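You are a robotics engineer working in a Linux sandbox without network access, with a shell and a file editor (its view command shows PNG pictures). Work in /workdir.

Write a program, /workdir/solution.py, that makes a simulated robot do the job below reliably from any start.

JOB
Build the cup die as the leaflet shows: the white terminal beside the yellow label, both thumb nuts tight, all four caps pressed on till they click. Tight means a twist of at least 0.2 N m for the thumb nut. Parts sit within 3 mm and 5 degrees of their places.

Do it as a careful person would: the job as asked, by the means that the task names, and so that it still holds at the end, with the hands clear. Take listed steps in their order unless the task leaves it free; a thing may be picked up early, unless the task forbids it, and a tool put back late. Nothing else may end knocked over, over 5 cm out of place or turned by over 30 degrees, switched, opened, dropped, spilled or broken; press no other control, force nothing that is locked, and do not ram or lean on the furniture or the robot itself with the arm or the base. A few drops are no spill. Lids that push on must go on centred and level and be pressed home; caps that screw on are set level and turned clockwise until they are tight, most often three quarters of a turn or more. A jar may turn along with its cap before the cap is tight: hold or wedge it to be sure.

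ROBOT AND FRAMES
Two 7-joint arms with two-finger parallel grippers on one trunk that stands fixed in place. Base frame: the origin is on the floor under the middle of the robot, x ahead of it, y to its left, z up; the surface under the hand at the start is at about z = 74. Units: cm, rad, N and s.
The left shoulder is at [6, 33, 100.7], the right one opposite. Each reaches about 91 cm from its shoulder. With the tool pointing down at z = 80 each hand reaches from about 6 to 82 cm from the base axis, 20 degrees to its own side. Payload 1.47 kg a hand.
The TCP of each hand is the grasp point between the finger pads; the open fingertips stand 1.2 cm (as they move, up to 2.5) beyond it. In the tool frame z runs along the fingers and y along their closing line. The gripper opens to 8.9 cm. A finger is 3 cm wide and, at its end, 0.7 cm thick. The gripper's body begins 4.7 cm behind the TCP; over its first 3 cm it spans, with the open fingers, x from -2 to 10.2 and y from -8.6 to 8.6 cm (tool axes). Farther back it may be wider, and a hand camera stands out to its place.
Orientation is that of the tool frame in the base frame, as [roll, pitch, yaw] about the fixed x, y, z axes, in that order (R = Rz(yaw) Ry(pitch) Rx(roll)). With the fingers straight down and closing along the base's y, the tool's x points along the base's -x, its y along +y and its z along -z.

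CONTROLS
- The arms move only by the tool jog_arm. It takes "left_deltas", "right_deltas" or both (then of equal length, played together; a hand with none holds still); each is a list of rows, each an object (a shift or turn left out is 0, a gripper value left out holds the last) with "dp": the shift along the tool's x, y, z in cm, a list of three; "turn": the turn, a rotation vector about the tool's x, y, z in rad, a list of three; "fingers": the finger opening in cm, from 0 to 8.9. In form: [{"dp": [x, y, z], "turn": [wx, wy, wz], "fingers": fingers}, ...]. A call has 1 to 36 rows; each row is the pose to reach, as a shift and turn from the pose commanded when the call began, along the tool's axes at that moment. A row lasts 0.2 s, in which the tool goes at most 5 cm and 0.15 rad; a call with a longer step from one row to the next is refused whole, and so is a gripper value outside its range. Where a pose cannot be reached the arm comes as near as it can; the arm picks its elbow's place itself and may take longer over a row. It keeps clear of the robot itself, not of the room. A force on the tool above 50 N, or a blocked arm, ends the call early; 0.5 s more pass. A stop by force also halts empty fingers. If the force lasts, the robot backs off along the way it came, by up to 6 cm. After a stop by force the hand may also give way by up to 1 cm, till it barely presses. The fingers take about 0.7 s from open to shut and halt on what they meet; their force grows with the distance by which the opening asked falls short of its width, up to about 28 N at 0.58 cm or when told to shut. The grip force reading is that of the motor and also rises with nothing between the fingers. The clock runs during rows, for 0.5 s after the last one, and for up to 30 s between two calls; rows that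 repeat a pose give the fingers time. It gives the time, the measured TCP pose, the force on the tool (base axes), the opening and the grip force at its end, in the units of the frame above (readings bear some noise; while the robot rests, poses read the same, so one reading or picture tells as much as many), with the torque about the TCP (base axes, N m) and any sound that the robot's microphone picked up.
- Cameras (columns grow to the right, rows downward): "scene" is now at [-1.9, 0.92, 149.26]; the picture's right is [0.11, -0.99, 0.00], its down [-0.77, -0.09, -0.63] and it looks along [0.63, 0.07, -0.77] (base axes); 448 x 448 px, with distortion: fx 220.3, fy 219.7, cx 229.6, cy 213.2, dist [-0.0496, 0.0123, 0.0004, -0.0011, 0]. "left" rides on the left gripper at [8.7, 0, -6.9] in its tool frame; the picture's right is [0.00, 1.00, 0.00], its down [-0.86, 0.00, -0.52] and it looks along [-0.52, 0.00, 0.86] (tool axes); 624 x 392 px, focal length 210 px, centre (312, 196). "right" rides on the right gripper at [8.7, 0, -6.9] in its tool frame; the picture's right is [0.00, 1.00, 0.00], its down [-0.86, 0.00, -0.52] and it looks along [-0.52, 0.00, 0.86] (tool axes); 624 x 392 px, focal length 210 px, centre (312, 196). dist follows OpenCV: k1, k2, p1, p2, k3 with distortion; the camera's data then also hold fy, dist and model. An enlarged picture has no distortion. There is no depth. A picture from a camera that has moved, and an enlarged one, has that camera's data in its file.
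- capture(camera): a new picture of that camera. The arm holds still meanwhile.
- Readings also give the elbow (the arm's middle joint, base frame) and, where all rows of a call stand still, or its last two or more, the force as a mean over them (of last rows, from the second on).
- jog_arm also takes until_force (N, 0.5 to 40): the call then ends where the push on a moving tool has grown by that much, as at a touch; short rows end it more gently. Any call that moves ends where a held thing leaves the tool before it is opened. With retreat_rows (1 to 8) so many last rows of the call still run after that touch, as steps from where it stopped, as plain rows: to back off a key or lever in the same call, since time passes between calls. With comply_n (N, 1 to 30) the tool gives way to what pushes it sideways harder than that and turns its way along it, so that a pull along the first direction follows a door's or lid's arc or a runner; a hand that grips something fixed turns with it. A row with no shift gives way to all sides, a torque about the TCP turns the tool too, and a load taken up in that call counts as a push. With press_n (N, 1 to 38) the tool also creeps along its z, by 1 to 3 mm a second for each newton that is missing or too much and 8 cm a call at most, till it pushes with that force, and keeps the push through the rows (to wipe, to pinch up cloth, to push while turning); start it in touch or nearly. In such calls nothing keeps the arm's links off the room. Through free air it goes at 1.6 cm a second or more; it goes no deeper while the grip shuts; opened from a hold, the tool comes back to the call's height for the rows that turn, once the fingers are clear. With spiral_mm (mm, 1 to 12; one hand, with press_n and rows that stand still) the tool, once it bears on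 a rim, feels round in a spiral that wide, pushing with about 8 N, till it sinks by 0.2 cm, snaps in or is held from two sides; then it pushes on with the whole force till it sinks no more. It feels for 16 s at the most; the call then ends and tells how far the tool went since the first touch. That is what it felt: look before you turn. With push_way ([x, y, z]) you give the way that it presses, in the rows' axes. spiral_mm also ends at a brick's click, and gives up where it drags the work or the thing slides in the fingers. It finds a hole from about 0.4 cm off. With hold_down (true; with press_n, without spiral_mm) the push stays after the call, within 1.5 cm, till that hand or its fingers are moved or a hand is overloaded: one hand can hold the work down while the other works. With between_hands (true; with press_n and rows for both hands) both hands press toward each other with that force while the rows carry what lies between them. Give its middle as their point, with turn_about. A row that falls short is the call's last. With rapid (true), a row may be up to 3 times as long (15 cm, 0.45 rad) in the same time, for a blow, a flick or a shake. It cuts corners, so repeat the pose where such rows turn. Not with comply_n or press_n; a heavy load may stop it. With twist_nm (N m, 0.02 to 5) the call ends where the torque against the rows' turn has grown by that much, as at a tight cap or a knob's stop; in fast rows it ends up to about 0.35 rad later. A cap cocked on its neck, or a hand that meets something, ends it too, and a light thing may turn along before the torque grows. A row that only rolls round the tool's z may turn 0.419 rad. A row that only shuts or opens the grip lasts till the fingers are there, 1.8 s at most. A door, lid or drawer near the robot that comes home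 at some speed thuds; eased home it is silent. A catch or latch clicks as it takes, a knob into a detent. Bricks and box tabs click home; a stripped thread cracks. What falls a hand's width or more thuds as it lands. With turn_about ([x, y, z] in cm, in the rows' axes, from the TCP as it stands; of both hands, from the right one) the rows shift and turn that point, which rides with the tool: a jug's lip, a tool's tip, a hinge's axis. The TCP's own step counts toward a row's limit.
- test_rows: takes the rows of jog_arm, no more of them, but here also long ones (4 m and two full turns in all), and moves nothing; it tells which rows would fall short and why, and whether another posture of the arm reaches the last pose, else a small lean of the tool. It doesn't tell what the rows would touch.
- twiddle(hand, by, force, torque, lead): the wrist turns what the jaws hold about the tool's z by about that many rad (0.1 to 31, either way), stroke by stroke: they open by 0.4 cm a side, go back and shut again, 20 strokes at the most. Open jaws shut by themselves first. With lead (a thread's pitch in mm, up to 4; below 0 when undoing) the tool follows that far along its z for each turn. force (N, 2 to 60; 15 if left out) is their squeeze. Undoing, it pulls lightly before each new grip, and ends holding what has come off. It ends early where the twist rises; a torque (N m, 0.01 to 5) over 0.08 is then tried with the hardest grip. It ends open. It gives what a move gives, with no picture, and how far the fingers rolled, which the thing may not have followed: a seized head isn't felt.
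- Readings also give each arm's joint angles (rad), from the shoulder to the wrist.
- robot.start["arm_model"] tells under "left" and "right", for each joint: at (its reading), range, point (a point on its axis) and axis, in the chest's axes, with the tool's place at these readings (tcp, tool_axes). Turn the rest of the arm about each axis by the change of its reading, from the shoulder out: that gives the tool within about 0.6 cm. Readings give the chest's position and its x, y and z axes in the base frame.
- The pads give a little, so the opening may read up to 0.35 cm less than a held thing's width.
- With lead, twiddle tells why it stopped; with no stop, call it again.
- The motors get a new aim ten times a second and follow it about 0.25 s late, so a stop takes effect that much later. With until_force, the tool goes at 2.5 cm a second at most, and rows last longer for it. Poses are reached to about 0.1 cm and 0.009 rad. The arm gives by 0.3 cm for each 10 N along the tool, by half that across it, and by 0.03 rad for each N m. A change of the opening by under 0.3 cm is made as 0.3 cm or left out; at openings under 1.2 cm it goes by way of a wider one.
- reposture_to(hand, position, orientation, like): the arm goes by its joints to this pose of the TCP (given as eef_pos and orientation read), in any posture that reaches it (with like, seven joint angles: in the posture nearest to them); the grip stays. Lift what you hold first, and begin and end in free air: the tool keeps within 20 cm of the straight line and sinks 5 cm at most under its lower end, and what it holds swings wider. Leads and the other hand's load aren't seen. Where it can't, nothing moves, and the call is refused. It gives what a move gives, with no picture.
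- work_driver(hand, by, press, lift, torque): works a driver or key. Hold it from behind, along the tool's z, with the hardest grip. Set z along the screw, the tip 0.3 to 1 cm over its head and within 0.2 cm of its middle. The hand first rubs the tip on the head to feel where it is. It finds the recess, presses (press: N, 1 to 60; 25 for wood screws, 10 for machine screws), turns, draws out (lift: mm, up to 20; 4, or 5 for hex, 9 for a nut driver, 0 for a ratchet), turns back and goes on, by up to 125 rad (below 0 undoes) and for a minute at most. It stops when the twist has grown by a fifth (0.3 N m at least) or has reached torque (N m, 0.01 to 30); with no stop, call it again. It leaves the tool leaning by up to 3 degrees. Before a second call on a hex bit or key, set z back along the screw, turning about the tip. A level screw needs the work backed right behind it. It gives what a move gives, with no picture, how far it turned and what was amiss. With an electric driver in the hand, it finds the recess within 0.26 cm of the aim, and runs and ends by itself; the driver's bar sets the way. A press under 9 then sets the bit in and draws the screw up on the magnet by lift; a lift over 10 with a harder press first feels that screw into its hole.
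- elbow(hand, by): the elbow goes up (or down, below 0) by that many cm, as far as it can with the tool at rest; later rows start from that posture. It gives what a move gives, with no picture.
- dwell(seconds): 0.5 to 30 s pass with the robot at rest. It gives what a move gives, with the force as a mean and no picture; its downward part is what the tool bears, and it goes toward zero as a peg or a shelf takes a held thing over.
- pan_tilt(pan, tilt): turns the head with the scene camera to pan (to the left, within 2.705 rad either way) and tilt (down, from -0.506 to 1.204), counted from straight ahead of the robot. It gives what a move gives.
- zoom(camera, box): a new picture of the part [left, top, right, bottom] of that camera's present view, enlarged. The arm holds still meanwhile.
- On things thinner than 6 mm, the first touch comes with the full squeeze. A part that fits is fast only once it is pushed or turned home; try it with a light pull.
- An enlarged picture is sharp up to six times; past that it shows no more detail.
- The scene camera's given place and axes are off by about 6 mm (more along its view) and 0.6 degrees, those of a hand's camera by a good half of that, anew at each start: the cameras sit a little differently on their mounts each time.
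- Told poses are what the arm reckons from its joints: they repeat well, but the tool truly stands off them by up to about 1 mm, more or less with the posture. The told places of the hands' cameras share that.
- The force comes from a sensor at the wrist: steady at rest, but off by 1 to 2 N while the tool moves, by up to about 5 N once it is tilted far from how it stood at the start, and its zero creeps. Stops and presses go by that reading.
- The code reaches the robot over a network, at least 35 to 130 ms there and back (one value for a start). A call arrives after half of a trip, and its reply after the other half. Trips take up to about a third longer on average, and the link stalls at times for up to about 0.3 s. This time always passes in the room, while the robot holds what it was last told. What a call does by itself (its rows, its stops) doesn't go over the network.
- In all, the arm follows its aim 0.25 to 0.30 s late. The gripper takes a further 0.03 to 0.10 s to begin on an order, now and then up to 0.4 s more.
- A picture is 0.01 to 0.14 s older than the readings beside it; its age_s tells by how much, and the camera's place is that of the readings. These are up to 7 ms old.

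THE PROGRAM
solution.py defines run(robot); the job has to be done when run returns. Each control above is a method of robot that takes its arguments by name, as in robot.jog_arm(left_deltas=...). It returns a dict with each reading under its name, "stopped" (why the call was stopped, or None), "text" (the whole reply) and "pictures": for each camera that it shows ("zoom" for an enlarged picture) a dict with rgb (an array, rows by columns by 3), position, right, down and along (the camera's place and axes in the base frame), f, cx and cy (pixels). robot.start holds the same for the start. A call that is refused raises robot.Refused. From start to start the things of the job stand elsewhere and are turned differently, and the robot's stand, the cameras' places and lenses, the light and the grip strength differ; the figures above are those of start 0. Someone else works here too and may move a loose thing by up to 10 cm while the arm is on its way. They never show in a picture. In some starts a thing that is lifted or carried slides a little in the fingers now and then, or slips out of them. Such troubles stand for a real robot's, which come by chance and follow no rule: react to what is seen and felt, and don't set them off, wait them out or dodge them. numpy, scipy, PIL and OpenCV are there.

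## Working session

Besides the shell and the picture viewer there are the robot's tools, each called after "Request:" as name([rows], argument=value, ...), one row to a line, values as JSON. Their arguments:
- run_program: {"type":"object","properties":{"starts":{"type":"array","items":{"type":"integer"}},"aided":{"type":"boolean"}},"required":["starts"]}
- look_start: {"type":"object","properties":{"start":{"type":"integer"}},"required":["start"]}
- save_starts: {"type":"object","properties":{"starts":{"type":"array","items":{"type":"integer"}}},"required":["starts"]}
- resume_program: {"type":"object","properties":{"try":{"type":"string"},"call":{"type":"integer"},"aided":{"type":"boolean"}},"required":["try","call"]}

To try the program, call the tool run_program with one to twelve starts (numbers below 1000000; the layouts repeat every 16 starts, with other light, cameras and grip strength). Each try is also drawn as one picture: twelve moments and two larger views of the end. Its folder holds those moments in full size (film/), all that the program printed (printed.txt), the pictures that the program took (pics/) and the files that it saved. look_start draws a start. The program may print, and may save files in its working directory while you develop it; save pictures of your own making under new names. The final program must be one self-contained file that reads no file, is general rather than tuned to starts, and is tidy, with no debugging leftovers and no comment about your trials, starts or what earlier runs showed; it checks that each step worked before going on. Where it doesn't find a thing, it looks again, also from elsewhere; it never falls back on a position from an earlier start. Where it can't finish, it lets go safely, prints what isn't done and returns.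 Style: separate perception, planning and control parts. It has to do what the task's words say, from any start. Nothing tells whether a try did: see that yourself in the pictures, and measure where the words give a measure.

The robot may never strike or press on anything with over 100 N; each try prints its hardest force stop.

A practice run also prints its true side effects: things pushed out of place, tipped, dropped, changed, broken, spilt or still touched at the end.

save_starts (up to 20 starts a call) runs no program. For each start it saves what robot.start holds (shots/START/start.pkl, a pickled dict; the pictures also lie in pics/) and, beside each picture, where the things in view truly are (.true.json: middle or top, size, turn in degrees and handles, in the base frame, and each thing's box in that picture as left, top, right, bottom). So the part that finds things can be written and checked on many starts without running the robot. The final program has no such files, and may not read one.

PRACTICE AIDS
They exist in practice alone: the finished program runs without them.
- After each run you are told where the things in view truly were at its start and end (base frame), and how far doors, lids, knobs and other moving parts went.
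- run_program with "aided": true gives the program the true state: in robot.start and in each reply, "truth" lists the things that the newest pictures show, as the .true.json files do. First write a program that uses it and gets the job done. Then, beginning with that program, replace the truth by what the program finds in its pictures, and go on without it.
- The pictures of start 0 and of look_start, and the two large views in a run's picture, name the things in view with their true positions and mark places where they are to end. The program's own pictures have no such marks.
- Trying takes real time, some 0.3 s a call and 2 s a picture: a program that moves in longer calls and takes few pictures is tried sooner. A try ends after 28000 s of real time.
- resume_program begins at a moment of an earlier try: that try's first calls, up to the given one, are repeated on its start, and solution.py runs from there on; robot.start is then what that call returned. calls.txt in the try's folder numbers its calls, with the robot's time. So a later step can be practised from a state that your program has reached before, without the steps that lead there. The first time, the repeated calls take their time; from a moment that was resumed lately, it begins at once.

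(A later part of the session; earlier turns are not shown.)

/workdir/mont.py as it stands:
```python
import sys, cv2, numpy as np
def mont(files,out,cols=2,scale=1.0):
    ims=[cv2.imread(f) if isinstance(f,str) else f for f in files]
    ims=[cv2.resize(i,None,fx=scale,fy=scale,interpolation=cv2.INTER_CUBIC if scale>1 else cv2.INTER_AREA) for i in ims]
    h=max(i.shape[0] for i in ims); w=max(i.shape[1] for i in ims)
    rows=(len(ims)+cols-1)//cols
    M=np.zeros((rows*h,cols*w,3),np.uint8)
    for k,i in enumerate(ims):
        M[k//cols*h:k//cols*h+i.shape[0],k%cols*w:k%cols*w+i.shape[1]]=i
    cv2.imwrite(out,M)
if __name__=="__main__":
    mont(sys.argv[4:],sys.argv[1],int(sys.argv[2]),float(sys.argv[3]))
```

```bash
cd /workdir && cat hooks.py b4.py b5.py; cat src/e_world.py
```

```text
# dev only: logging, overlays, checkpoints. exec'd after src/*.py
import pickle, sys, time, os, glob, re, traceback, builtins
LOG=open('log.txt','a',buffering=1)
np.set_printoptions(precision=2,suppress=True,linewidth=200)
T0=time.time(); CAP=13000
def log(*a): builtins.print(re.sub(r'\[ +','[',re.sub(r'(?<=\S) +',' ',' '.join(str(x) for x in a))),file=LOG)
def print(*a): log('PRINT',*a)
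KINDS={k.name:k for k in list(globals().values()) if isinstance(k,Kind)}
DEV=dict(n=0,view=None,job=None,truth={})
def draw(v,things,screens=(),scale=1.0,col=(255,0,255)):
    im=cv2.resize((255*(v.rgb[...,::-1]/255)**.75).astype('u1'),None,fx=scale,fy=scale,interpolation=cv2.INTER_CUBIC)
    for t in things:
        px,sc=v.project(t.centre)
        if not v.holds(px,-t.kind.shape.radius*sc): continue
        P,Tn,ok=t.kind.shape.outline(place(inverse(t.pose),origin(v.frame))[None]); P=apply(t.pose,P[0][ok[0]]); P=P[v.clear(P,[s for s in screens if s is not t])]
        uv=v.project(P)[0]
        for u in uv[v.holds(uv,0)]: cv2.circle(im,tuple(int(x) for x in ((u+.5)*scale-.5)*16),14,col,-1,cv2.LINE_AA,4)
    return im
def flush():
    if DEV['view'] is None: return
    n,v,extra=DEV['view']; DEV['view']=None; W=DEV['job'].world
    os.makedirs('o',exist_ok=True); im=draw(v,W.things,W.screens())
    cv2.putText(im,str(n),(5,20),0,.7,(0,255,0),2); cv2.imwrite('o/%03d.jpg'%n,im)
class Proxy:
    def __init__(s,r): s.r=r; s.start=r.start; s.Refused=r.Refused; s.note(r.start)
    def note(s,rep):
        tr=rep.get('truth')
        if tr: DEV['truth']=tr['things'] if isinstance(tr,dict) else tr
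    def __getattr__(s,name):
        def call(**k):
            flush(); DEV['n']+=1
            if time.time()-T0>CAP: raise SystemExit('time cap')
            rep=getattr(s.r,name)(**k); s.note(rep)
            h=k.get('hand') or k.get('camera') or ('left' if 'left_deltas' in k else 'right')
            rows=k.get(h+'_deltas'); opt={a:b for a,b in k.items() if a not in('hand','camera','box','position','orientation','like','push_way') and not a.endswith('_deltas')}
            if 'heard' in rep['text'] and 'heard' not in rep: log('NO HEARD KEY',list(rep))
            if name=='zoom' or DEV.get('quiet'): return rep
            line='%d %s%s'%(DEV['n'],h[0].upper(),'' if name=='jog_arm' else ' '+name[:7])+(' %dr'%len(rows) if rows else '')+(' f%.1f'%rows[-1]['fingers'] if rows and 'fingers' in rows[-1] else '')+''.join(' %s=%s'%(a[:6],round(b,2)) for a,b in opt.items())
            if h+'_eef_pos' in rep:
                line+=' p%s F%s w%.2f'%(np.array(rep[h+'_eef_pos']),np.round(rep[h+'_force'],1),rep[h+'_gripper_width'])
                if abs(rep[h+'_joint angles'][2])>.8: line+=' j3=%.1f'%rep[h+'_joint angles'][2]
                if rep['stopped']: line+=' STOP '+re.sub(r'stopped in row| \(\w+ hand\)|; the commanded pose.*','',str(rep['stopped'])).replace('the force on the tool changed by as much as was asked','touch')
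                rest=[l for l in rep['text'].split('\n') if l.strip() and not re.match(r'(time|left.|right.|chest|head pan|truth|stopped|moved|done|stops so)',l)]
                rest+=[l for l in rep['text'].split('\n') if re.match(r'(left|right) (?!joints allow)',l)]
                if rest: line+=' | '+' / '.join(rest)[:400]
                line=re.sub(r'\[ +','[',re.sub(' +',' ',line))
            log(line); return rep
        return call
_picture=Hand.picture
def picture(self,point,span):
    before=self.tool; v=_picture(self,point,span); DEV['view']=(DEV['n'],v,None); d=inverse(before)@v.tool
    if norm(origin(d))>.12 or norm(turn_of(d))>.008: log('   tool off',origin(d),(turn_of(d)*1000).round(0))
    if os.environ.get('KEEP') or KEEP: keep('o/%03d.pkl'%DEV['n'],dict(job=DEV['job'],view=v,hand=self))
    return v
Hand.picture=picture
def terr(kind,frame):
    c=place(frame,kind.shape.centre); tr=[x for x in DEV['truth'] if x['name']==kind.name and norm(c-x['centre'])<2]
    return ' err%s'%(c-tr[0]['centre']) if tr else ''
def wrapm(cls,name,after):
    f=getattr(cls,name)
    def g(self,*a,**k):
        t=time.time(); r=f(self,*a,**k); after(self,r,time.time()-t,*a,**k); return r
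    setattr(cls,name,g)
def wrapf(name,after):
    f=globals()[name]
    def g(*a,**k):
        t=time.time(); r=f(*a,**k); after(r,time.time()-t,*a,**k); return r
    globals()[name]=g
def caller(d=3): return sys._getframe(d).f_code.co_name
def lh(T):
    l,h=lean_and_heading(T); return 'p%s head %.0f tilt %.0f'%(origin(T),h/DEG,np.arcsin(T[2,0])/DEG)
def a_locate(r,dt,thing,views,spread,screens=(),axes=np.eye(3)):
    c=caller()
    if c in('refine','calibrate','sight_held','polish'): DEV['share']=r[1]; return
    log('   locate[%s] %s share %.2f d%s turn%s%s'%(c,thing.kind.name,r[1],(place(r[0],thing.kind.shape.centre)-thing.centre)@axes,(turn_of(r[0]@inverse(thing.pose))@axes/DEG).round(1),terr(thing.kind,r[0])))
wrapf('locate',a_locate)
wrapm(World,'refine',lambda s,r,dt,t,v: caller()!='best_match' and (caller()!='review' or r<.5) and log('   refine %s merit %.2f at %s lean %.1f%s'%(t.kind.name,r,t.centre,angle_between(t.pose[:3,2],Z)/DEG,terr(t.kind,t.pose))))
wrapm(World,'search',lambda s,r,dt,kind,*a,**k: log('   search %s %s %.1fs'%(kind.name,r and '%s lean %.0f%s'%(r.centre,angle_between(r.pose[:3,2],Z)/DEG,terr(kind,r.pose)),dt)))
wrapf('calibrate',lambda r,dt,lens,base,*a: log('   calibrate %.2f'%r,origin(base.pose),origin(lens.error)))
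wrapf('plan_pick',lambda r,dt,hands,w,t,*a: log('   plan_pick %s %.1fs'%(r and '%s cost %.1f direct %s %s hold %s'%(r.hand.side,r.cost,r.direct,lh(r.tool),origin(inverse(r.tool)@t.pose)),dt)))
wrapf('plan_put',lambda r,dt,h,*a: log('   plan_put %s c%.1f %.1fs'%(r[0] is not None and lh(r[0]@inverse(h.hold)),r[1],dt)))
wrapm(Job,'sight_held',lambda s,r,dt,h,v: log('   held %.2f d%s turn%s%s'%(DEV['share'],place(r,h.held.kind.shape.centre)-place(h.hold,h.held.kind.shape.centre),(turn_of(r@inverse(h.hold))/DEG).round(1),terr(h.held.kind,h.tool@h.hold))))
class P(pickle.Pickler):
    def persistent_id(s,o):
        if isinstance(o,Kind): return ('kind',o.name) if o.name in KINDS else ('gripper',2*float(o.shape.boxes[4][0][1]))
        if isinstance(o,Proxy): return ('robot',0)
        if isinstance(o,type) and o.__name__ in MINE: return ('class',o.__name__)
    def reducer_override(s,o):
        if isinstance(o,View):
            return (object.__new__,(View,),dict({k:v for k,v in o.__dict__.items() if k not in('glare','edge_gaps','shades','tones')},rgb=(o.rgb[:2,:2] if any(o is h.first_view for h in DEV['job'].hands) else o.rgb).astype('f2')))
        return NotImplemented
MINE={k for k,v in list(globals().items()) if isinstance(v,type) and v.__module__==Job.__module__}
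def _setstate(s,d): s.tones=16*np.sqrt(d.pop('rgb').astype('f4')+10); s.__dict__.update(d)
View.__setstate__=_setstate
def keep(path,obj):
    os.makedirs(os.path.dirname(path),exist_ok=True)
    rep=[(h,h.reply) for h in DEV['job'].hands]
    for h,r in rep: h.reply={k:v for k,v in r.items() if k not in('pictures','truth','arm_model')}
    with open(path,'wb') as f: P(f).dump(obj)
def restore(path,robot=None):
    class U(pickle.Unpickler):
        def persistent_load(s,i): return KINDS[i[1]] if i[0]=='kind' else gripper(round(i[1],1)) if i[0]=='gripper' else robot if i[0]=='robot' else globals()[i[1]]
    return U(open(path,'rb')).load()
def mend(job):
    job.world.__dict__.setdefault('rests',[]); return job
def checkpoint(name):
    flush(); log('=== %s (checkpoint %d, real %.0fs)'%(name,DEV['n'],time.time()-T0)); keep('ck/%03d.pkl'%DEV['n'],DEV['job'])
_do=Job.do
def do(self,step):
    if step.done: return
    if DEV.pop('pending',False): raise Mishap('resumed')
    checkpoint(step.name); return _do(self,step)
Job.do=do
_survey=Job.survey
Job.survey=lambda s: None if DEV.get('resumed') else _survey(s)
_persist=Job.persist
def persist(self,name,action,remedy=None):
    def loud(f):
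        def g():
            try: f()
            except Mishap as m:
                DEV.setdefault('mishaps',[]).append('%s@%d: %s'%(name,DEV['n'],m)); self.mishap=True; checkpoint('MISHAP %s: %s'%(name,m)); self.mishap=False
                if len(DEV['mishaps'])>=MAXM: raise SystemExit
                raise
        return f and g
    return _persist(self,name,loud(action),loud(remedy))
Job.persist=persist
MAXM=40
_move=Hand.move
def move(self,path,fingers=None):
    rnd=DEV.setdefault('rnd',np.random.default_rng(int(time.time()*1000)%2**31))
    step=[s for s in DEV['job'].steps if not s.done][:1]; key=step and step[0].name
    if self.held and len(path)>9 and DEV.setdefault('drops',{}).get(key,0)<1 and rnd.random()<CHAOS*(2.6 if self.held.kind is PILLAR else 1 if self.held.kind.round else 2):
        DEV['drops'][key]=1; k=int(rnd.integers(2,len(path)-1)); log('CHAOS drop',key,'row',k,'of',len(path),'at',place(path[k]@self.hold,self.held.kind.shape.centre))
        part=np.r_[path,path[-1:],path[-1:]][:k+3]
        if len(part)>36: self.follow(part[:20]); part=part[20:]
        steps=inverse(self.tool)@part; rows=[{"dp":s.tolist(),"turn":t.tolist()} for s,t in zip(origin(steps),turn_of(steps))]
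        for r in rows[-3:]: r['fingers']=self.width+.9
        self.reply=self.call("jog_arm",**{self.side+"_deltas":rows}); self.resync(); self.grip(0); self.resync(); self.parked=False
        raise Mishap('chaos')
    return _move(self,path,fingers)
Hand.move=move
wrapm(World,'review',lambda s,r,dt,v: log('   review missing',[k.name for k in s.missing()],'%.0fs'%dt))
wrapm(Scout,'scrutinise',lambda s,r,dt,t: log('   scrutinise',t.kind.name,r,'%.0fs'%dt))
wrapf('plan_drag',lambda r,dt,*a: log('   plan_drag',*r))
wrapm(World,'sight_part',lambda s,r,dt,step,v: log('   part',r is not None and origin(inverse(s.seat(step))@r)))
def dev_run(robot,resume=None,body=None):
    robot=DEV['proxy']=Proxy(robot)
    if resume:
        DEV['n']=int(os.path.basename(resume)[:-4]); job=restore(resume,robot)
        fresh=leaflet(); DEV['resumed']=True; job.__dict__.setdefault('sweeps',1)
        job.world.__dict__.setdefault('misses',[]); mend(job); DEV['pending']=getattr(job,'mishap',any(h.held for h in job.hands))
        for a in job.steps: a.__dict__.setdefault('done',a.part is not None)
        for a,b in zip(job.steps,fresh): a.__dict__.update({k:v for k,v in b.__dict__.items() if k in('x','z','guide','entry','fit') or k not in a.__dict__})
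    else: job=Job(robot)
    DEV['job']=job
    try: (body or Job.build)(job)
    except BaseException as e:
        log(traceback.format_exc()); builtins.print('EXC',repr(e)[:200])
    checkpoint('end'); builtins.print('done',sum(s.done for s in job.steps),'real %.0f'%(time.time()-T0),len(DEV.get('mishaps',[])),'mishaps')

def recast(kind,T,name,**k):
    """the same thing in another frame: points_new = T points_old"""
    s=Shape(kind.shape.pitch); o=kind.shape; s.points=apply(T,o.points); s.tangents=rotate(T,o.tangents); s.depths=0*o.depths
    for lo,hi in o.boxes:
        a,b=apply(T,[lo,hi]); s.boxes.append((np.minimum(a,b),np.maximum(a,b)))
    h=T[2,3]; s.drums=[(x,h-z1,r1,h-z0,r0) for x,z0,r0,z1,r1 in o.drums[::-1]]
    if abs(T[2,2])>.5: s.bores=o.bores
    new=replace(kind,name=name,shape=s,mark=kind.mark and (kind.mark[0],*[apply(T,p) for p in kind.mark[1:]]),**k); KINDS[name]=new
    if kind is HEATER:
        tools,costs=grasps(new); costs[origin(tools)[:,0]>2]=np.inf
    return new
def become(thing,kind,T): thing.kind,thing.pose=kind,thing.pose@inverse(T)
def settle(job,step,kind,until,most=5):
    W=job.world; n=0
    for _ in range(most+4):
        if not W.loose(kind): raise Mishap('lost')
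        thing=min(W.loose(kind),key=lambda t:norm(t.centre-job.focus))
        pick=plan_pick(job.hands,W,thing,W.seat(step),step.depth+2.5)
        if pick is None:
            job.drag(thing); job.recover(step); log('TEST dragged'); continue
        if until(thing):
            if job.scrutinise(thing):
                thing=min(W.loose(kind),key=lambda t:norm(t.centre-job.focus))
                if until(thing): return thing,n
            continue
        if job.take(pick): job.set_down(pick.hand,step); n+=1
    raise Mishap('no end')
def body(job):
    job.survey(); W=job.world; rnd=np.random.default_rng(int(time.time()*1000)%2**31)
    plan=[(HEATER,'flip'),(CAVITY,'flip'),(NUT,'flip'),(PILLAR_CAP,'flip'),(PUNCH_CAP,'flip'),([HEATER,CAVITY][rnd.integers(2)],'edge')]
    for kind,how in plan:
        step=[s for s in job.steps if s.kind is kind][0]; h=kind.shape.high[2]; W.rests.clear()
        F=pose(h*Z,np.pi*X); other=recast(kind,F,kind.name+' flipped',**({'levels':(.3,)} if kind is NUT else {}))
        thing=W.loose(kind)[0]; job.focus=thing.centre; now=[other,F]; checkpoint('TEST %s %s'%(kind.name,how))
        try:
            become(thing,other,F)
            if how=='flip': thing,n=settle(job,step,other,lambda t:t.pose[2,2]>.9)
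            else:
                thing,n=settle(job,step,other,lambda t:abs(t.pose[2,0])>.9); become(thing,kind,inverse(F))
                E=pose((0,-h/2,2.59),-np.pi/2*X); E=pose((0,0,2.59))@spin(X,-np.pi/2)@pose(-h/2*Z)
                other=recast(kind,E,kind.name+' edge',width=h,levels=(2.,3.),reversible=False); become(thing,other,E)
                thing,n=settle(job,step,other,lambda t:t.pose[2,2]>.9)
            log('TEST upset in',n); W.things.remove(thing); job.focus=thing.centre; W.rests.clear(); checkpoint('TEST upset')
            job.take_stock(job.focus,step)
            thing=min(W.loose(kind),key=lambda t:norm(t.centre-job.focus)); seen=thing.pose[2,:3].round(1)
            thing,m=settle(job,step,kind,lambda t:t.pose[2,2]>.9)
            builtins.print(kind.name,how,'upset in',n,'seen',seen,'righted in',m)
        except Mishap as m:
            builtins.print(kind.name,how,'MISHAP',m,'@',DEV['n']); checkpoint('MISHAP %s'%m)
            try:
                job.unload(step)
                for t in [t for t in W.things if t.kind not in STOCK and t.loose]: W.things.remove(t)
                job.take_stock(job.focus,step)
            except Mishap as m: builtins.print('and',m)
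    job.clear()

def body(job):
    L,R=job.hands; job.park(L); job.park(R)
    def show(tag): builtins.print(tag,np.round(R.joints,1),'plan',R.arm.solve(R.tool)[0][0].round(1),'elbow',np.round(R.read('elbow')),'tw',R.twisted,'t',R.reply['time'])
    def go(p,h,t):
        try: R.move(plan_route(R,job.world,tool_pose(p,h*DEG,t*DEG),9,4.5))
        except Mishap as m: builtins.print(m)
        show('go %s %s %s'%(p,h,t))
    def up(by):
        try: R.reply=R.call('elbow',hand='right',by=by); d=inverse(R.tool)@R.reckoned(); show('elbow %d'%by); builtins.print('   ',origin(d),R.reply['stopped'],[l for l in R.reply['text'].split('\n') if 'elbow' in l or 'reach' in l][0][:150])
        except Mishap as m: builtins.print(m)
    go((50,-44,90),75,-20); go((46,14,90),180,65); go((48,14,90),75,30); up(5); up(40)
    go((46,14,90),180,65); up(40); go((34,-2,95),-45,-45); up(40); go((31,-3,97),10,20); up(40); go((36,-9,97),100,30); up(40)
< truncated lines 230-254 >
...def buried(self, points):
        """The share of each row of points that lies within or under the things."""
        return np.mean(self.under(points, 0) > points[..., 2] + 0.4, -1)


class World:
    """What is known of the table and the things on it."""

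    AREA = np.array([(17.0, -60), (90, 60)])
    NEAR = 18       # how far around a place a lost thing is looked for at first
    LIKELY = 0.3    # the merit from which a match is worth a closer look
    SURE = 0.42     # and that from which it counts
    PROVEN = 0.62   # the share of a thing's outline that close views from all sides have to bear out

    def __init__(self):
        self.table = 74.0
        self.things = []
        self.base = None
        self.phantoms = []  # matches that a closer look didn't bear out
        self.misses = []    # tool poses at which a grasp has failed
        self.rests = []     # places at which the present step has set things down

    def others(self, *without):
        return [thing for thing in self.things if thing not in without]

    def screens(self, *without):
        return [thing for thing in self.others(*without) if thing.kind is not TRAY]

    def relief(self, *without):
        return Relief(self.table, self.others(*without))

    def all(self, kind):
        return [thing for thing in self.things if thing.kind is kind]

    def loose(self, kind):
        return [thing for thing in self.all(kind) if thing.loose]

    def built(self):
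        """The base and the parts that are in their places on it."""
        return [self.base] + [thing for thing in self.things if thing.kind.levels and not thing.loose]

    def sight_die(self, views, without=None, reach=0):
        """Corrects the place of the die, which may slide on the tray as a whole; gives whether it was seen.
        If it isn't clearly where it was, it is looked for within `reach`."""
        parts, shape, old = [thing for thing in self.built() if thing is not without], Shape(), self.base.pose
        for part in parts:
            shape.join(part.kind.shape, *origin(inverse(old) @ part.pose)[::2])
        die, screens = Thing(Kind("die", shape, "steel"), old), self.screens(*parts)
        spread = np.array([0.2, 0.2, 0.003, 0.0005, 0.0005, 0.01])
        frame, share = locate(die, views, spread, screens)
        if reach and share < self.PROVEN:
            shifts = np.arange(-reach, reach, 0.8)
            frames = moved(old, origin(old), grid(shifts, shifts, [0], [0], [0], np.arange(-0.5, 0.51, 0.1)))
            merits = [edge_share(shape, some, views, 0.4, stride=len(shape.points) // 80)
                      for some in np.array_split(frames, 40)]
            die.pose = frames[np.concatenate(merits).argmax()]
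            frame, share = likelier((frame, share), locate(die, views, 2.5 * spread, screens))
        if share > self.SURE:
            change = np.r_[origin(frame) - origin(old), turn_of(frame @ inverse(old))] * (1, 1, 0, 0, 0, 1)
            for thing in self.built():
                thing.pose = moved(thing.pose, origin(old), change)
        return share > self.SURE

    def surroundings(self, middle):
        return np.clip(middle[:2] + [[-self.NEAR], [self.NEAR]], *self.AREA)

    def spots(self, step, middle=None):
        """Free places at which a thing may rest; those around a point include the top of the die."""
        low, high = self.AREA if middle is None else self.surroundings(middle)
        spots = grid(np.arange(low[0], high[0], step), np.arange(low[1], high[1], step), [0.0])
        ground = self.all(TRAY) + ([] if middle is None else self.built())
        spots[:, 2] = Relief(self.table, ground).under(spots, 0)
        return spots[self.relief().under(spots, 0) < spots[:, 2] + 0.3]

    def airspace(self, middle):
        """Points in the free space around a place, as high as a fallen thing may reach."""
        corners = np.c_[self.surroundings(middle), (self.table, self.table + 14)]
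        points = np.random.default_rng(0).uniform(*corners, (250000, 3))
        return points[points[:, 2] > self.relief().under(points, 0)]

    def settled(self, thing):
        """The pose in which a thing comes to rest where it is. A plate may lean on an edge."""
        shape, axis, relief = thing.kind.shape, thing.pose[:3, 2], self.relief(thing)
        if thing.kind.round:
            angle = np.arccos(np.sign(axis[2])) if abs(axis[2]) > 0.7 else shape.lying
            level = np.cos(angle) * Z + np.sin(angle) * unit(axis * (1, 1, 0))
            points = apply(thing.pose, shape.points)
            flat = moved(thing.pose, points[points[:, 2].argmin()], np.r_[0, 0, 0, swing(axis, level)])
            return raised(flat, relief.under(thing.centre, 0) - apply(flat, shape.points)[:, 2].min())
        stance = max(stances(thing.kind), key=lambda stance: stance[2, :3] @ thing.pose[2, :3])
        block, size = thing.pose @ inverse(stance), np.abs(stance[:3, :3]) @ np.ptp(shape.boxes[0], axis=0)
        flat = pose(turn=swing(block[:3, 2], Z)) @ block
        sole = rotate(flat, grid(*(np.arange(0.1 - side / 2, side / 2, 0.25) for side in size[:2]), [0]))
        middle = place(block, size[2] * Z)
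        heights = relief.under(middle + sole, 0)
        height, *slope = linprog([1, 0, 0], -np.c_[np.ones(len(sole)), sole[:, :2]], -heights, bounds=(None, None)).x
        leaning = pose(turn=swing(Z, unit(Z - (*slope, 0)))) @ pose(turn=turn_of(flat))
        return pose((*(middle - size[2] * leaning[:3, 2])[:2], height)) @ leaning @ stance

    def refine(self, thing, views):
        """Corrects the pose of a resting thing; gives the share of its outline that the views bear out."""
        kind, screens = thing.kind, self.screens(thing)
        thing.pose, share = locate(thing, views, play(kind), screens)
        if kind.levels and not (kind is PILLAR and thing.pose[2, 2] > 0.7):
            rest = replace(thing, pose=self.settled(thing))
            if norm(rest.centre - thing.centre) < 1:
                frame = fit(rest, views, play(kind) * (1, 1, 0.05, 0.3, 0.3, 1), screens)
                other = edge_share(kind.shape, frame[None], views, 0.07, screens)[0]
                if other > share - 0.15:
                    thing.pose, share = frame, max(share, other)
        return share

    def taken(self, thing):
        """Whether the place of a thing is that of another one, lies mostly within others, or on the leaflet."""
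        def clashes(other):
            gap = norm(other.centre - thing.centre)
            if other.kind is kind:
                return gap < 0.8 * max(kind.width, 2)
            return other.loose and other.kind.round and gap < 0.9

        kind = thing.kind
        buried = thing.loose and self.relief().buried(apply(thing.pose, kind.shape.paint)) > 0.6
        drawn = Relief(self.table, self.all(LEAFLET)).under(thing.centre, 0) > self.table + 0.1
        return buried or drawn or any(map(clashes, self.others(thing) + self.phantoms))

    def best_match(self, kind, frames, views, least=SURE):
        """Refines the likeliest of the given poses; gives the thing if one of them is a match."""
        stride, tolerance = max(1, len(kind.shape.points) // 60), 0.25 if kind.round else 0.5
        merits = edge_share(kind.shape, frames, views, tolerance, self.screens(), stride)
        merits *= looks_right(kind, frames, views)
        best, best_merit = None, least
        for _ in range(6):
            if merits.max(initial=0) < 0.8 * best_merit:
                break
            thing = Thing(kind, frames[merits.argmax()], loose=bool(kind.levels))
            alike = norm(turn_of(frames @ inverse(thing.pose))) < 0.3
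            merits[alike & (norm(origin(frames) - origin(thing.pose)) < 1)] = 0
            merit = self.refine(thing, views) * looks_right(kind, thing.pose[None], views)[0]
            if merit > best_merit and not self.taken(thing):
                best, best_merit = thing, merit
        return best

    def clues(self, kind, view):
        """Per pixel, how much it speaks for a lost thing: it has its colour, best where nothing known has that."""
        points = view.ground(self.table, 2)
        expected = view.tint(points, "steel")
        for thing in sorted(self.things, key=lambda thing: thing.centre[2]):
            covered = ~view.clear(points, [thing])
            through_holes = expected[covered] * bool(thing.kind.shape.bores)
            expected[covered] = np.maximum(view.tint(points[covered], thing.kind.colour), through_holes)
        clues = view.tint(points, kind.colour) * (1 - 0.6 * expected) * view.clear(points, self.all(LEAFLET))
        return np.kron(clues.reshape((view.size[::-1] + 1) // 2), np.ones((2, 2)))

    def search(self, kind, views, middle=None, tumbled=False, hints=(), least=SURE):
        """Looks for one more thing of a kind, all over the table or around a point that all the views hold,
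        and takes note of it if it is there."""
        thing = self.search_holders(views, middle) if kind is PILLAR else None
        if thing is None and (tumbled or kind is not PILLAR):
            spots = self.spots(0.4 if kind.round else 0.7, middle)
            if kind is BASE:
                spots += TRAY.shape.high[2] * Z
            frames = [suggest(kind, view, spots, attitudes(kind, tumbled)) for view in views]
            if middle is not None and tumbled:
                clues = {view: self.clues(kind, view) for view in views}
                frames.append(rummage(kind, clues, self.airspace(middle), hints, self.screens(), self.relief()))
            thing = self.best_match(kind, np.concatenate(frames), views, least)
            if thing and hints and not kind.two_faced:
                thing = self.best_match(kind, np.array([thing.pose, thing.flipped]), views, least)
        if thing:
            thing.face_up()
            self.things.append(thing)
        return thing

    def search_holders(self, views, middle):
        """A pillar that stands in a holder and isn't known yet. Both mirror the tray, so their edges are faint."""
        if len(self.all(HOLDER)) < STOCK[PILLAR]:
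            self.search(HOLDER, views, middle, least=self.LIKELY)
        for holder in self.all(HOLDER):
            pillar = Thing(PILLAR, holder.pose, loose=True)
            if not self.taken(pillar):
                pillar.pose, share = locate(pillar, views, (0.1, 0.1, 0.1, 0.015, 0.015, 0.01), self.screens())
                if share > 0.36:
                    return pillar
        return None

    def review(self, views):
        """Checks the known things that the views should show, and forgets those that have gone."""
        def in_sight(thing):
            top = place(thing.pose, thing.kind.shape.high[2] * Z)[None]
            return any(view.holds(view.project(top)[0], 30) & view.clear(top, self.built()) for view in views)

        if any(view.holds(view.project(self.base.centre)[0]) for view in views):
            self.sight_die(views, reach=12)
        for thing in [thing for thing in self.things if (thing.loose or thing.kind is HOLDER) and in_sight(thing)]:
            kind, share = thing.kind, self.refine(thing, views)
            colour = colour_share(kind.colour, kind.shape.paint, thing.pose[None], views)[0]
            if share * (1 + colour) / 2 < (0.33 if kind.round else 0.52):
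                self.things.remove(thing)

    def missing(self):
        return [kind for kind, count in STOCK.items() for _ in range(count - len(self.all(kind)))]

    def search_furniture(self, views):
        """Finds the tray under the base and the leaflet behind it; both stand square to the base."""
        self.table = origin(self.base.pose)[2] + BASE.shape.low[2] - TRAY.shape.high[2]
        ground = pose((*origin(self.base.pose)[:2], self.table), turn_of(self.base.pose)[2] * Z)
        easel = raised(spin(X, 60 * DEG) @ pose(-LEAFLET.shape.low[1] * Y), 0.4)
        for kind, stance, depths in ((TRAY, pose(), (-12, 12)), (LEAFLET, easel, (10, 45))):
            frames = ground @ pose(grid(np.arange(-20, 21), np.arange(*depths, 0.7), [0])) @ stance
            thing = self.best_match(kind, frames, views)
            if thing is None:
                return False
            if kind is TRAY:
                thing.pose = pose((*origin(thing.pose)[:2], self.table), turn_of(thing.pose)[2] * Z)
            self.things.append(thing)
        return True

    def seat(self, step):
        return self.base.pose @ pose((step.x, 0, step.z))

    def seated(self, step):
        """A part that is taken for loose, but sits in this step's place; or None."""
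        for thing in self.loose(step.kind):
            frames = inverse(self.seat(step)) @ thing.pose @ symmetries(step.kind)
            if norm(origin(frames[0])[:2]) < 0.4 and frames[0, 2, 3] < step.slack and norm(turn_of(frames)).min() < 0.2:
                return thing
        return None

    def sight_seat(self, step, view):
        """The seat of a step's part, in line with the thing that guides it in."""
        seat, lean = self.seat(step), 0.012 if step.guide.round else 0.0005
        guide = min((thing for thing in self.built() if thing.kind is step.guide),
                    key=lambda thing: norm(origin(thing.pose) - origin(seat)))
        frame, share = locate(guide, [view], (0.1, 0.1, 0.003, lean, lean, 0.004), self.screens(guide))
        return frame @ inverse(guide.pose) @ seat if share > self.LIKELY else seat

    def sight_part(self, step, views):
        """The pose of a step's part on the die, anywhere between its way in and its seat; None if it isn't there."""
        kind, screens, lean = step.kind, self.screens(step.part), 0.01 if step.kind.round else 0.02
        gaps, aside = np.arange(0, step.depth + 0.3, 0.15), 0.06 * len(views)
        frames = raised(self.seat(step), gaps)
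        merits = edge_share(kind.shape, frames, views, 0.15, screens) - 0.1 * (gaps > step.slack)
        findings = [locate(Thing(kind, frame), views, (aside, aside, 0.2, lean, lean, 0.01), screens)
                    for frame in frames[sorted({0, merits.argmax()})]]
        frame, share = likelier(*findings)
        return frame if share > 0.55 else None

    def sight_held(self, thing, view):
        """The pose in the tool's frame at which a held thing seems to be, or None."""
        across = view.tool[:3, 1]
        along = unit(np.cross(across, Z))
        axes, screens = np.c_[along, across, np.cross(along, across)], self.screens(thing)
        frame, share = locate(thing, [view], SLID / 5, screens, axes)
        if share < 0.8:
            frame, share = likelier((frame, share), locate(thing, [view], SLID, screens, axes))
        if share < self.PROVEN:
            far, agreement = locate(thing, [view], SLIPPING, screens, axes)
            if agreement > 0.8:
                return inverse(view.tool) @ far
        return inverse(view.tool) @ fit(thing, [view], SUNK, screens, axes, frame) if share > self.SURE else None
```

```bash
cd /workdir && cp -r src src_old8 && grep -n "def stances" -A22 src/*.py && grep -n "def attitudes" -A22 src/*.py && cat t43.py | head -60; ls runs | tail -22
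```

```text
src/c_parts.py:52:def stances(kind):
src/c_parts.py-53-    """Poses in which a plate rests over the origin: right way up, on either end, upside down, on either edge."""
src/c_parts.py-54-    low, high = kind.shape.boxes[0]
src/c_parts.py-55-    turns = pose(turn=np.pi / 2 * np.array([0 * Y, Y, -Y, 2 * X, X, -X]))
src/c_parts.py-56-    return raised(turns @ pose(-(low + high) / 2), np.abs(turns[:, 2, :3]) @ (high - low) / 2)
src/c_parts.py-57-
src/c_parts.py-58-
src/c_parts.py-59-def plate(length, width, thickness, *holes):
src/c_parts.py-60-    shape = Shape(0.3).box((-length / 2, -width / 2, 0), (length / 2, width / 2, thickness))
src/c_parts.py-61-    for radius, places in holes:
src/c_parts.py-62-        shape.bore(radius, thickness, at=places, bottom=0)
src/c_parts.py-63-    return shape
src/c_parts.py-64-
src/c_parts.py-65-
src/c_parts.py-66-def turned(*profile):
src/c_parts.py-67-    return Shape(0.15).lathe(*profile)
src/c_parts.py-68-
src/c_parts.py-69-
src/c_parts.py-70-def patch(low, high, z):
src/c_parts.py-71-    return grid(np.linspace(low[0], high[0], 6), np.linspace(low[1], high[1], 2), [z])
src/c_parts.py-72-
src/c_parts.py-73-
src/c_parts.py-74-def dot(z):
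src/d_view.py:284:def attitudes(kind, tumbled):
src/d_view.py-285-    """Poses in which a kind of thing can rest on z = 0, its middle over the origin."""
src/d_view.py-286-    if not kind.round:
src/d_view.py-287-        faces = stances(kind)[[0, 4] if kind.two_faced else [0, 3, 4, 5]] if tumbled else pose()[None]
src/d_view.py-288-        turns = (spin(Z, around(72)[:36 if kind.reversible else 72])[:, None] @ faces).reshape(-1, 4, 4)
src/d_view.py-289-    elif not tumbled:
src/d_view.py-290-        turns = pose()[None]
src/d_view.py-291-    else:
src/d_view.py-292-        lying = spin(Z, around(24)[:12 if kind.two_faced else 24]) @ spin(Y, kind.shape.lying)
src/d_view.py-293-        turns = np.r_[[pose()], lying] if kind.two_faced else np.r_[[pose(), spin(Y, np.pi)], lying]
src/d_view.py-294-    turns = turns @ pose(-kind.shape.centre)
src/d_view.py-295-    return raised(turns, -apply(turns, kind.shape.points)[..., 2].min(1))
src/d_view.py-296-
src/d_view.py-297-
src/d_view.py-298-def suggest(kind, view, spots, turns):
src/d_view.py-299-    """Poses over the given spots at which one picture shows roughly this thing's colour and top edges."""
src/d_view.py-300-    spots = spots[view.holds(view.project(spots + kind.shape.centre[2] * Z)[0])]
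src/d_view.py-301-    frames, merits = [np.zeros((0, 4, 4))], [np.zeros(0)]
src/d_view.py-302-    for turn in turns:
src/d_view.py-303-        hopeful = spots[view.tint(spots[:, None] + apply(turn, kind.shape.paint[:8]), kind.colour).mean(1) > 0.45]
src/d_view.py-304-        points, tangents, shown = (item[0] for item in kind.shape.outline(place(inverse(turn), 35 * Z)[None]))
src/d_view.py-305-        some = np.random.default_rng(0).permutation(np.flatnonzero(shown))[:20]
src/d_view.py-306-        gaps = view.edge_gap(hopeful[:, None] + apply(turn, points[some]), rotate(turn, tangents[some]))
from t30 import *
exec(open('b4.py').read())
job=restore(cks('031_start110')['insulating plate']); DEV['job']=job; W=job.world
for kind in (HEATER,CAVITY,NUT,PILLAR_CAP,PUNCH_CAP):
    step=[s for s in job.steps if s.kind is kind][0]; h=kind.shape.high[2]; F=pose(h*Z,np.pi*X); other=recast(kind,F,kind.name+' flipped',**({'levels':(.3,)} if kind is NUT else {}))
    t=W.loose(kind)[0]; become(t,other,F); W.rests.clear(); a=chain(job,step,t); become(t,kind,inverse(F)); W.rests.clear(); b=chain(job,step,t); builtins.print(kind.name,a,b)
    if not kind.round:
        t.pose=pose((45,25,74))@stances(kind)[1]; E=pose((0,0,2.59))@spin(X,-np.pi/2)@pose(-h/2*Z); other=recast(kind,E,kind.name+' edge',width=h,levels=(2.,3.),reversible=False); become(t,other,E)
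        builtins.print(other.shape.boxes,chain(job,step,t,most=2)); become(t,kind,inverse(E)); builtins.print(t.pose[2,:3],chain(job,step,t),plan_drag(W,t),t.pose[:3,2]); W.things.remove(t)
031_start109
031_start110
031_start111
032_start88
032_start89
032_start90
032_start91
032_start92
032_start93
032_start94
032_start95
032_start96
032_start97
032_start98
032_start99
034_start16
034_start19
034_start21
034_start26
034_start28
034_start35
035_start21
```

```bash
cd /workdir && cat runs/035*/printed.txt | head -40; cat seg.sh; cat zp.py; cat off.py
```

```text
go (50, -44, 90) 75 -20 [-0.6  0.1  0.2  2.2  0.4  1.   1.2] plan [-0.4  0.1  0.   2.2  0.4  1.   1.2] elbow [ 12. -36. 130.] tw False t 11.1
go (46, 14, 90) 180 65 [-0.9 -1.3  1.8  2.1  0.4  0.2  1.2] plan [ 1.1  0.4  0.   2.  -1.6  1.   2.3] elbow [ -8.  -8. 108.] tw True t 16.6
the right hand didn't get to its goal (it fell short)
go (48, 14, 90) 75 30 [-2.  -1.3  2.2  0.4  0.6  1.9  2.4] plan [ 1.   1.2  0.   0.6 -0.3  1.8  2.6] elbow [ 23.  -9. 105.] tw False t 22.5
elbow 5 [-2.  -1.3  2.2  0.4  0.6  1.9  2.4] plan [ 1.   1.2  0.   0.6 -0.3  1.8  2.6] elbow [ 23.  -9. 105.] tw False t 23.7
    [ 0.01 -0.01  0.02] None left_elbow: [-3.69, 25.6, 127.91]
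elbow 40 [-2.  -1.3  2.2  0.4  0.6  1.9  2.4] plan [ 1.   1.2  0.   0.6 -0.3  1.8  2.6] elbow [ 23.  -9. 105.] tw False t 24.9
    [ 0.01 -0.01  0.02] None left_elbow: [-3.69, 25.6, 127.91]
go (46, 14, 90) 180 65 [-0.9 -1.2  1.8  2.1  0.2  0.2  1.3] plan [ 1.1  0.4  0.   2.  -1.6  1.   2.3] elbow [ -8.  -8. 109.] tw False t 29.5
elbow 40 [-1.8 -0.4  2.9  2.  -1.5  0.9  2.3] plan [ 1.1  0.4  0.   2.  -1.6  1.   2.3] elbow [ 11. -17. 125.] tw False t 32.1
    [0.04 0.04 0.03] None left_elbow: [-3.69, 25.6, 127.91]
go (34, -2, 95) -45 -45 [-1.4 -0.1  2.6  2.1 -0.7  1.4 -0.9] plan [ 1.2  0.1  0.   2.1 -0.7  1.4 -0.9] elbow [  8. -26. 130.] tw False t 38.1
elbow 40 [-1.4 -0.1  2.6  2.1 -0.7  1.4 -0.9] plan [ 1.2  0.1  0.   2.1 -0.7  1.4 -0.9] elbow [  8. -26. 130.] tw False t 39.0
    [-0.03 -0.04  0.03] None left_elbow: [-3.69, 25.6, 127.91]
go (31, -3, 97) 10 20 [-1.6  0.1  2.3  2.1  0.2  1.4 -2.6] plan [ 0.8 -0.   0.   2.   0.2  1.4 -2.6] elbow [ 10. -31. 130.] tw False t 43.0
elbow 40 [-1.6  0.1  2.3  2.1  0.2  1.4 -2.6] plan [ 0.8 -0.   0.   2.   0.2  1.4 -2.6] elbow [ 10. -31. 130.] tw False t 43.9
    [-0.   -0.11 -0.  ] None left_elbow: [-3.67, 25.71, 127.89]
go (36, -9, 97) 100 30 [-0.7 -0.5  1.4  2.1 -0.   1.4  2.1] plan [ 0.9 -0.   0.   2.1 -0.4  1.5  2.4] elbow [ -0. -21. 127.] tw False t 53.7
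elbow 40 [-0.5 -0.1  1.4  2.1 -0.3  1.4  2.3] plan [ 0.9 -0.   0.   2.1 -0.4  1.5  2.4] elbow [  6. -27. 130.] tw False t 54.9
    [ 0.08 -0.04  0.04] None left_elbow: [-3.67, 25.71, 127.89]
parked [-0.7 -0.6 -0.   2.4 -0.   1.4  0. ] plan [-0.7 -0.6  0.   2.4 -0.   1.4  0. ] elbow [ -4. -26. 128.] tw False t 60.2
done 0 real 38 0 mishaps
#!/bin/bash
# seg.sh RUN from to : log lines between call numbers
awk -v a=$2 -v b=$3 '/^[0-9]+ [LR]/{n=$1} n>=a && n<=b' $(ls -d /workdir/runs/$1*|head -1)/log.txt | grep -v "tool off" | cut -c1-${4:-190}
"""zp.py RUN from to [cols scale]: montage of a final run's zoom pictures by call number"""
import sys,glob,os,cv2,json,numpy as np
from mont import mont
def zooms(run):
    files=sorted(glob.glob('/workdir/runs/%s/pics/*_zoom.png'%run),key=lambda f:int(os.path.basename(f).split('_')[0]))
    calls=[int(l.split()[0]) for l in open('/workdir/runs/%s/calls.txt'%run) if l.split()[3]=='zoom']
    return dict(zip(calls,files)),len(files),len(calls)
if __name__=='__main__':
    z,a,b=zooms(sys.argv[1]); print(a,b); ims=[]
    for c,f in z.items():
        if int(sys.argv[2])<=c<=int(sys.argv[3]):
            im=cv2.imread(f); im=(255*(im/255)**.75).astype('u1'); cv2.putText(im,str(c),(5,30),0,1,(0,255,0),2); ims.append(im)
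            j=json.load(open(f[:-3]+'json')); print(c,j['position'],j['along'])
    mont(ims,'v/a.png',int(sys.argv[4]) if len(sys.argv)>4 else 3,float(sys.argv[5]) if len(sys.argv)>5 else .66)
# offline: from off import *  (src + hooks, log to stdout)
import glob,os,sys
os.environ["OMP_NUM_THREADS"]="1"
for f in sorted(glob.glob('/workdir/src/*.py')): exec(compile(open(f).read(),f,'exec'))
KEEP=False; CHAOS=0
exec(open('/workdir/hooks.py').read().replace("open('log.txt','a',buffering=1)","sys.stdout").replace("def print(*a): log('PRINT',*a)",""))
from mont import mont
def R(n): return glob.glob('/workdir/runs/%03d_*'%n if isinstance(n,int) else '/workdir/runs/'+n+'*')[0].rstrip('/') if not str(n).endswith('/') else '/workdir/runs/'+n
```

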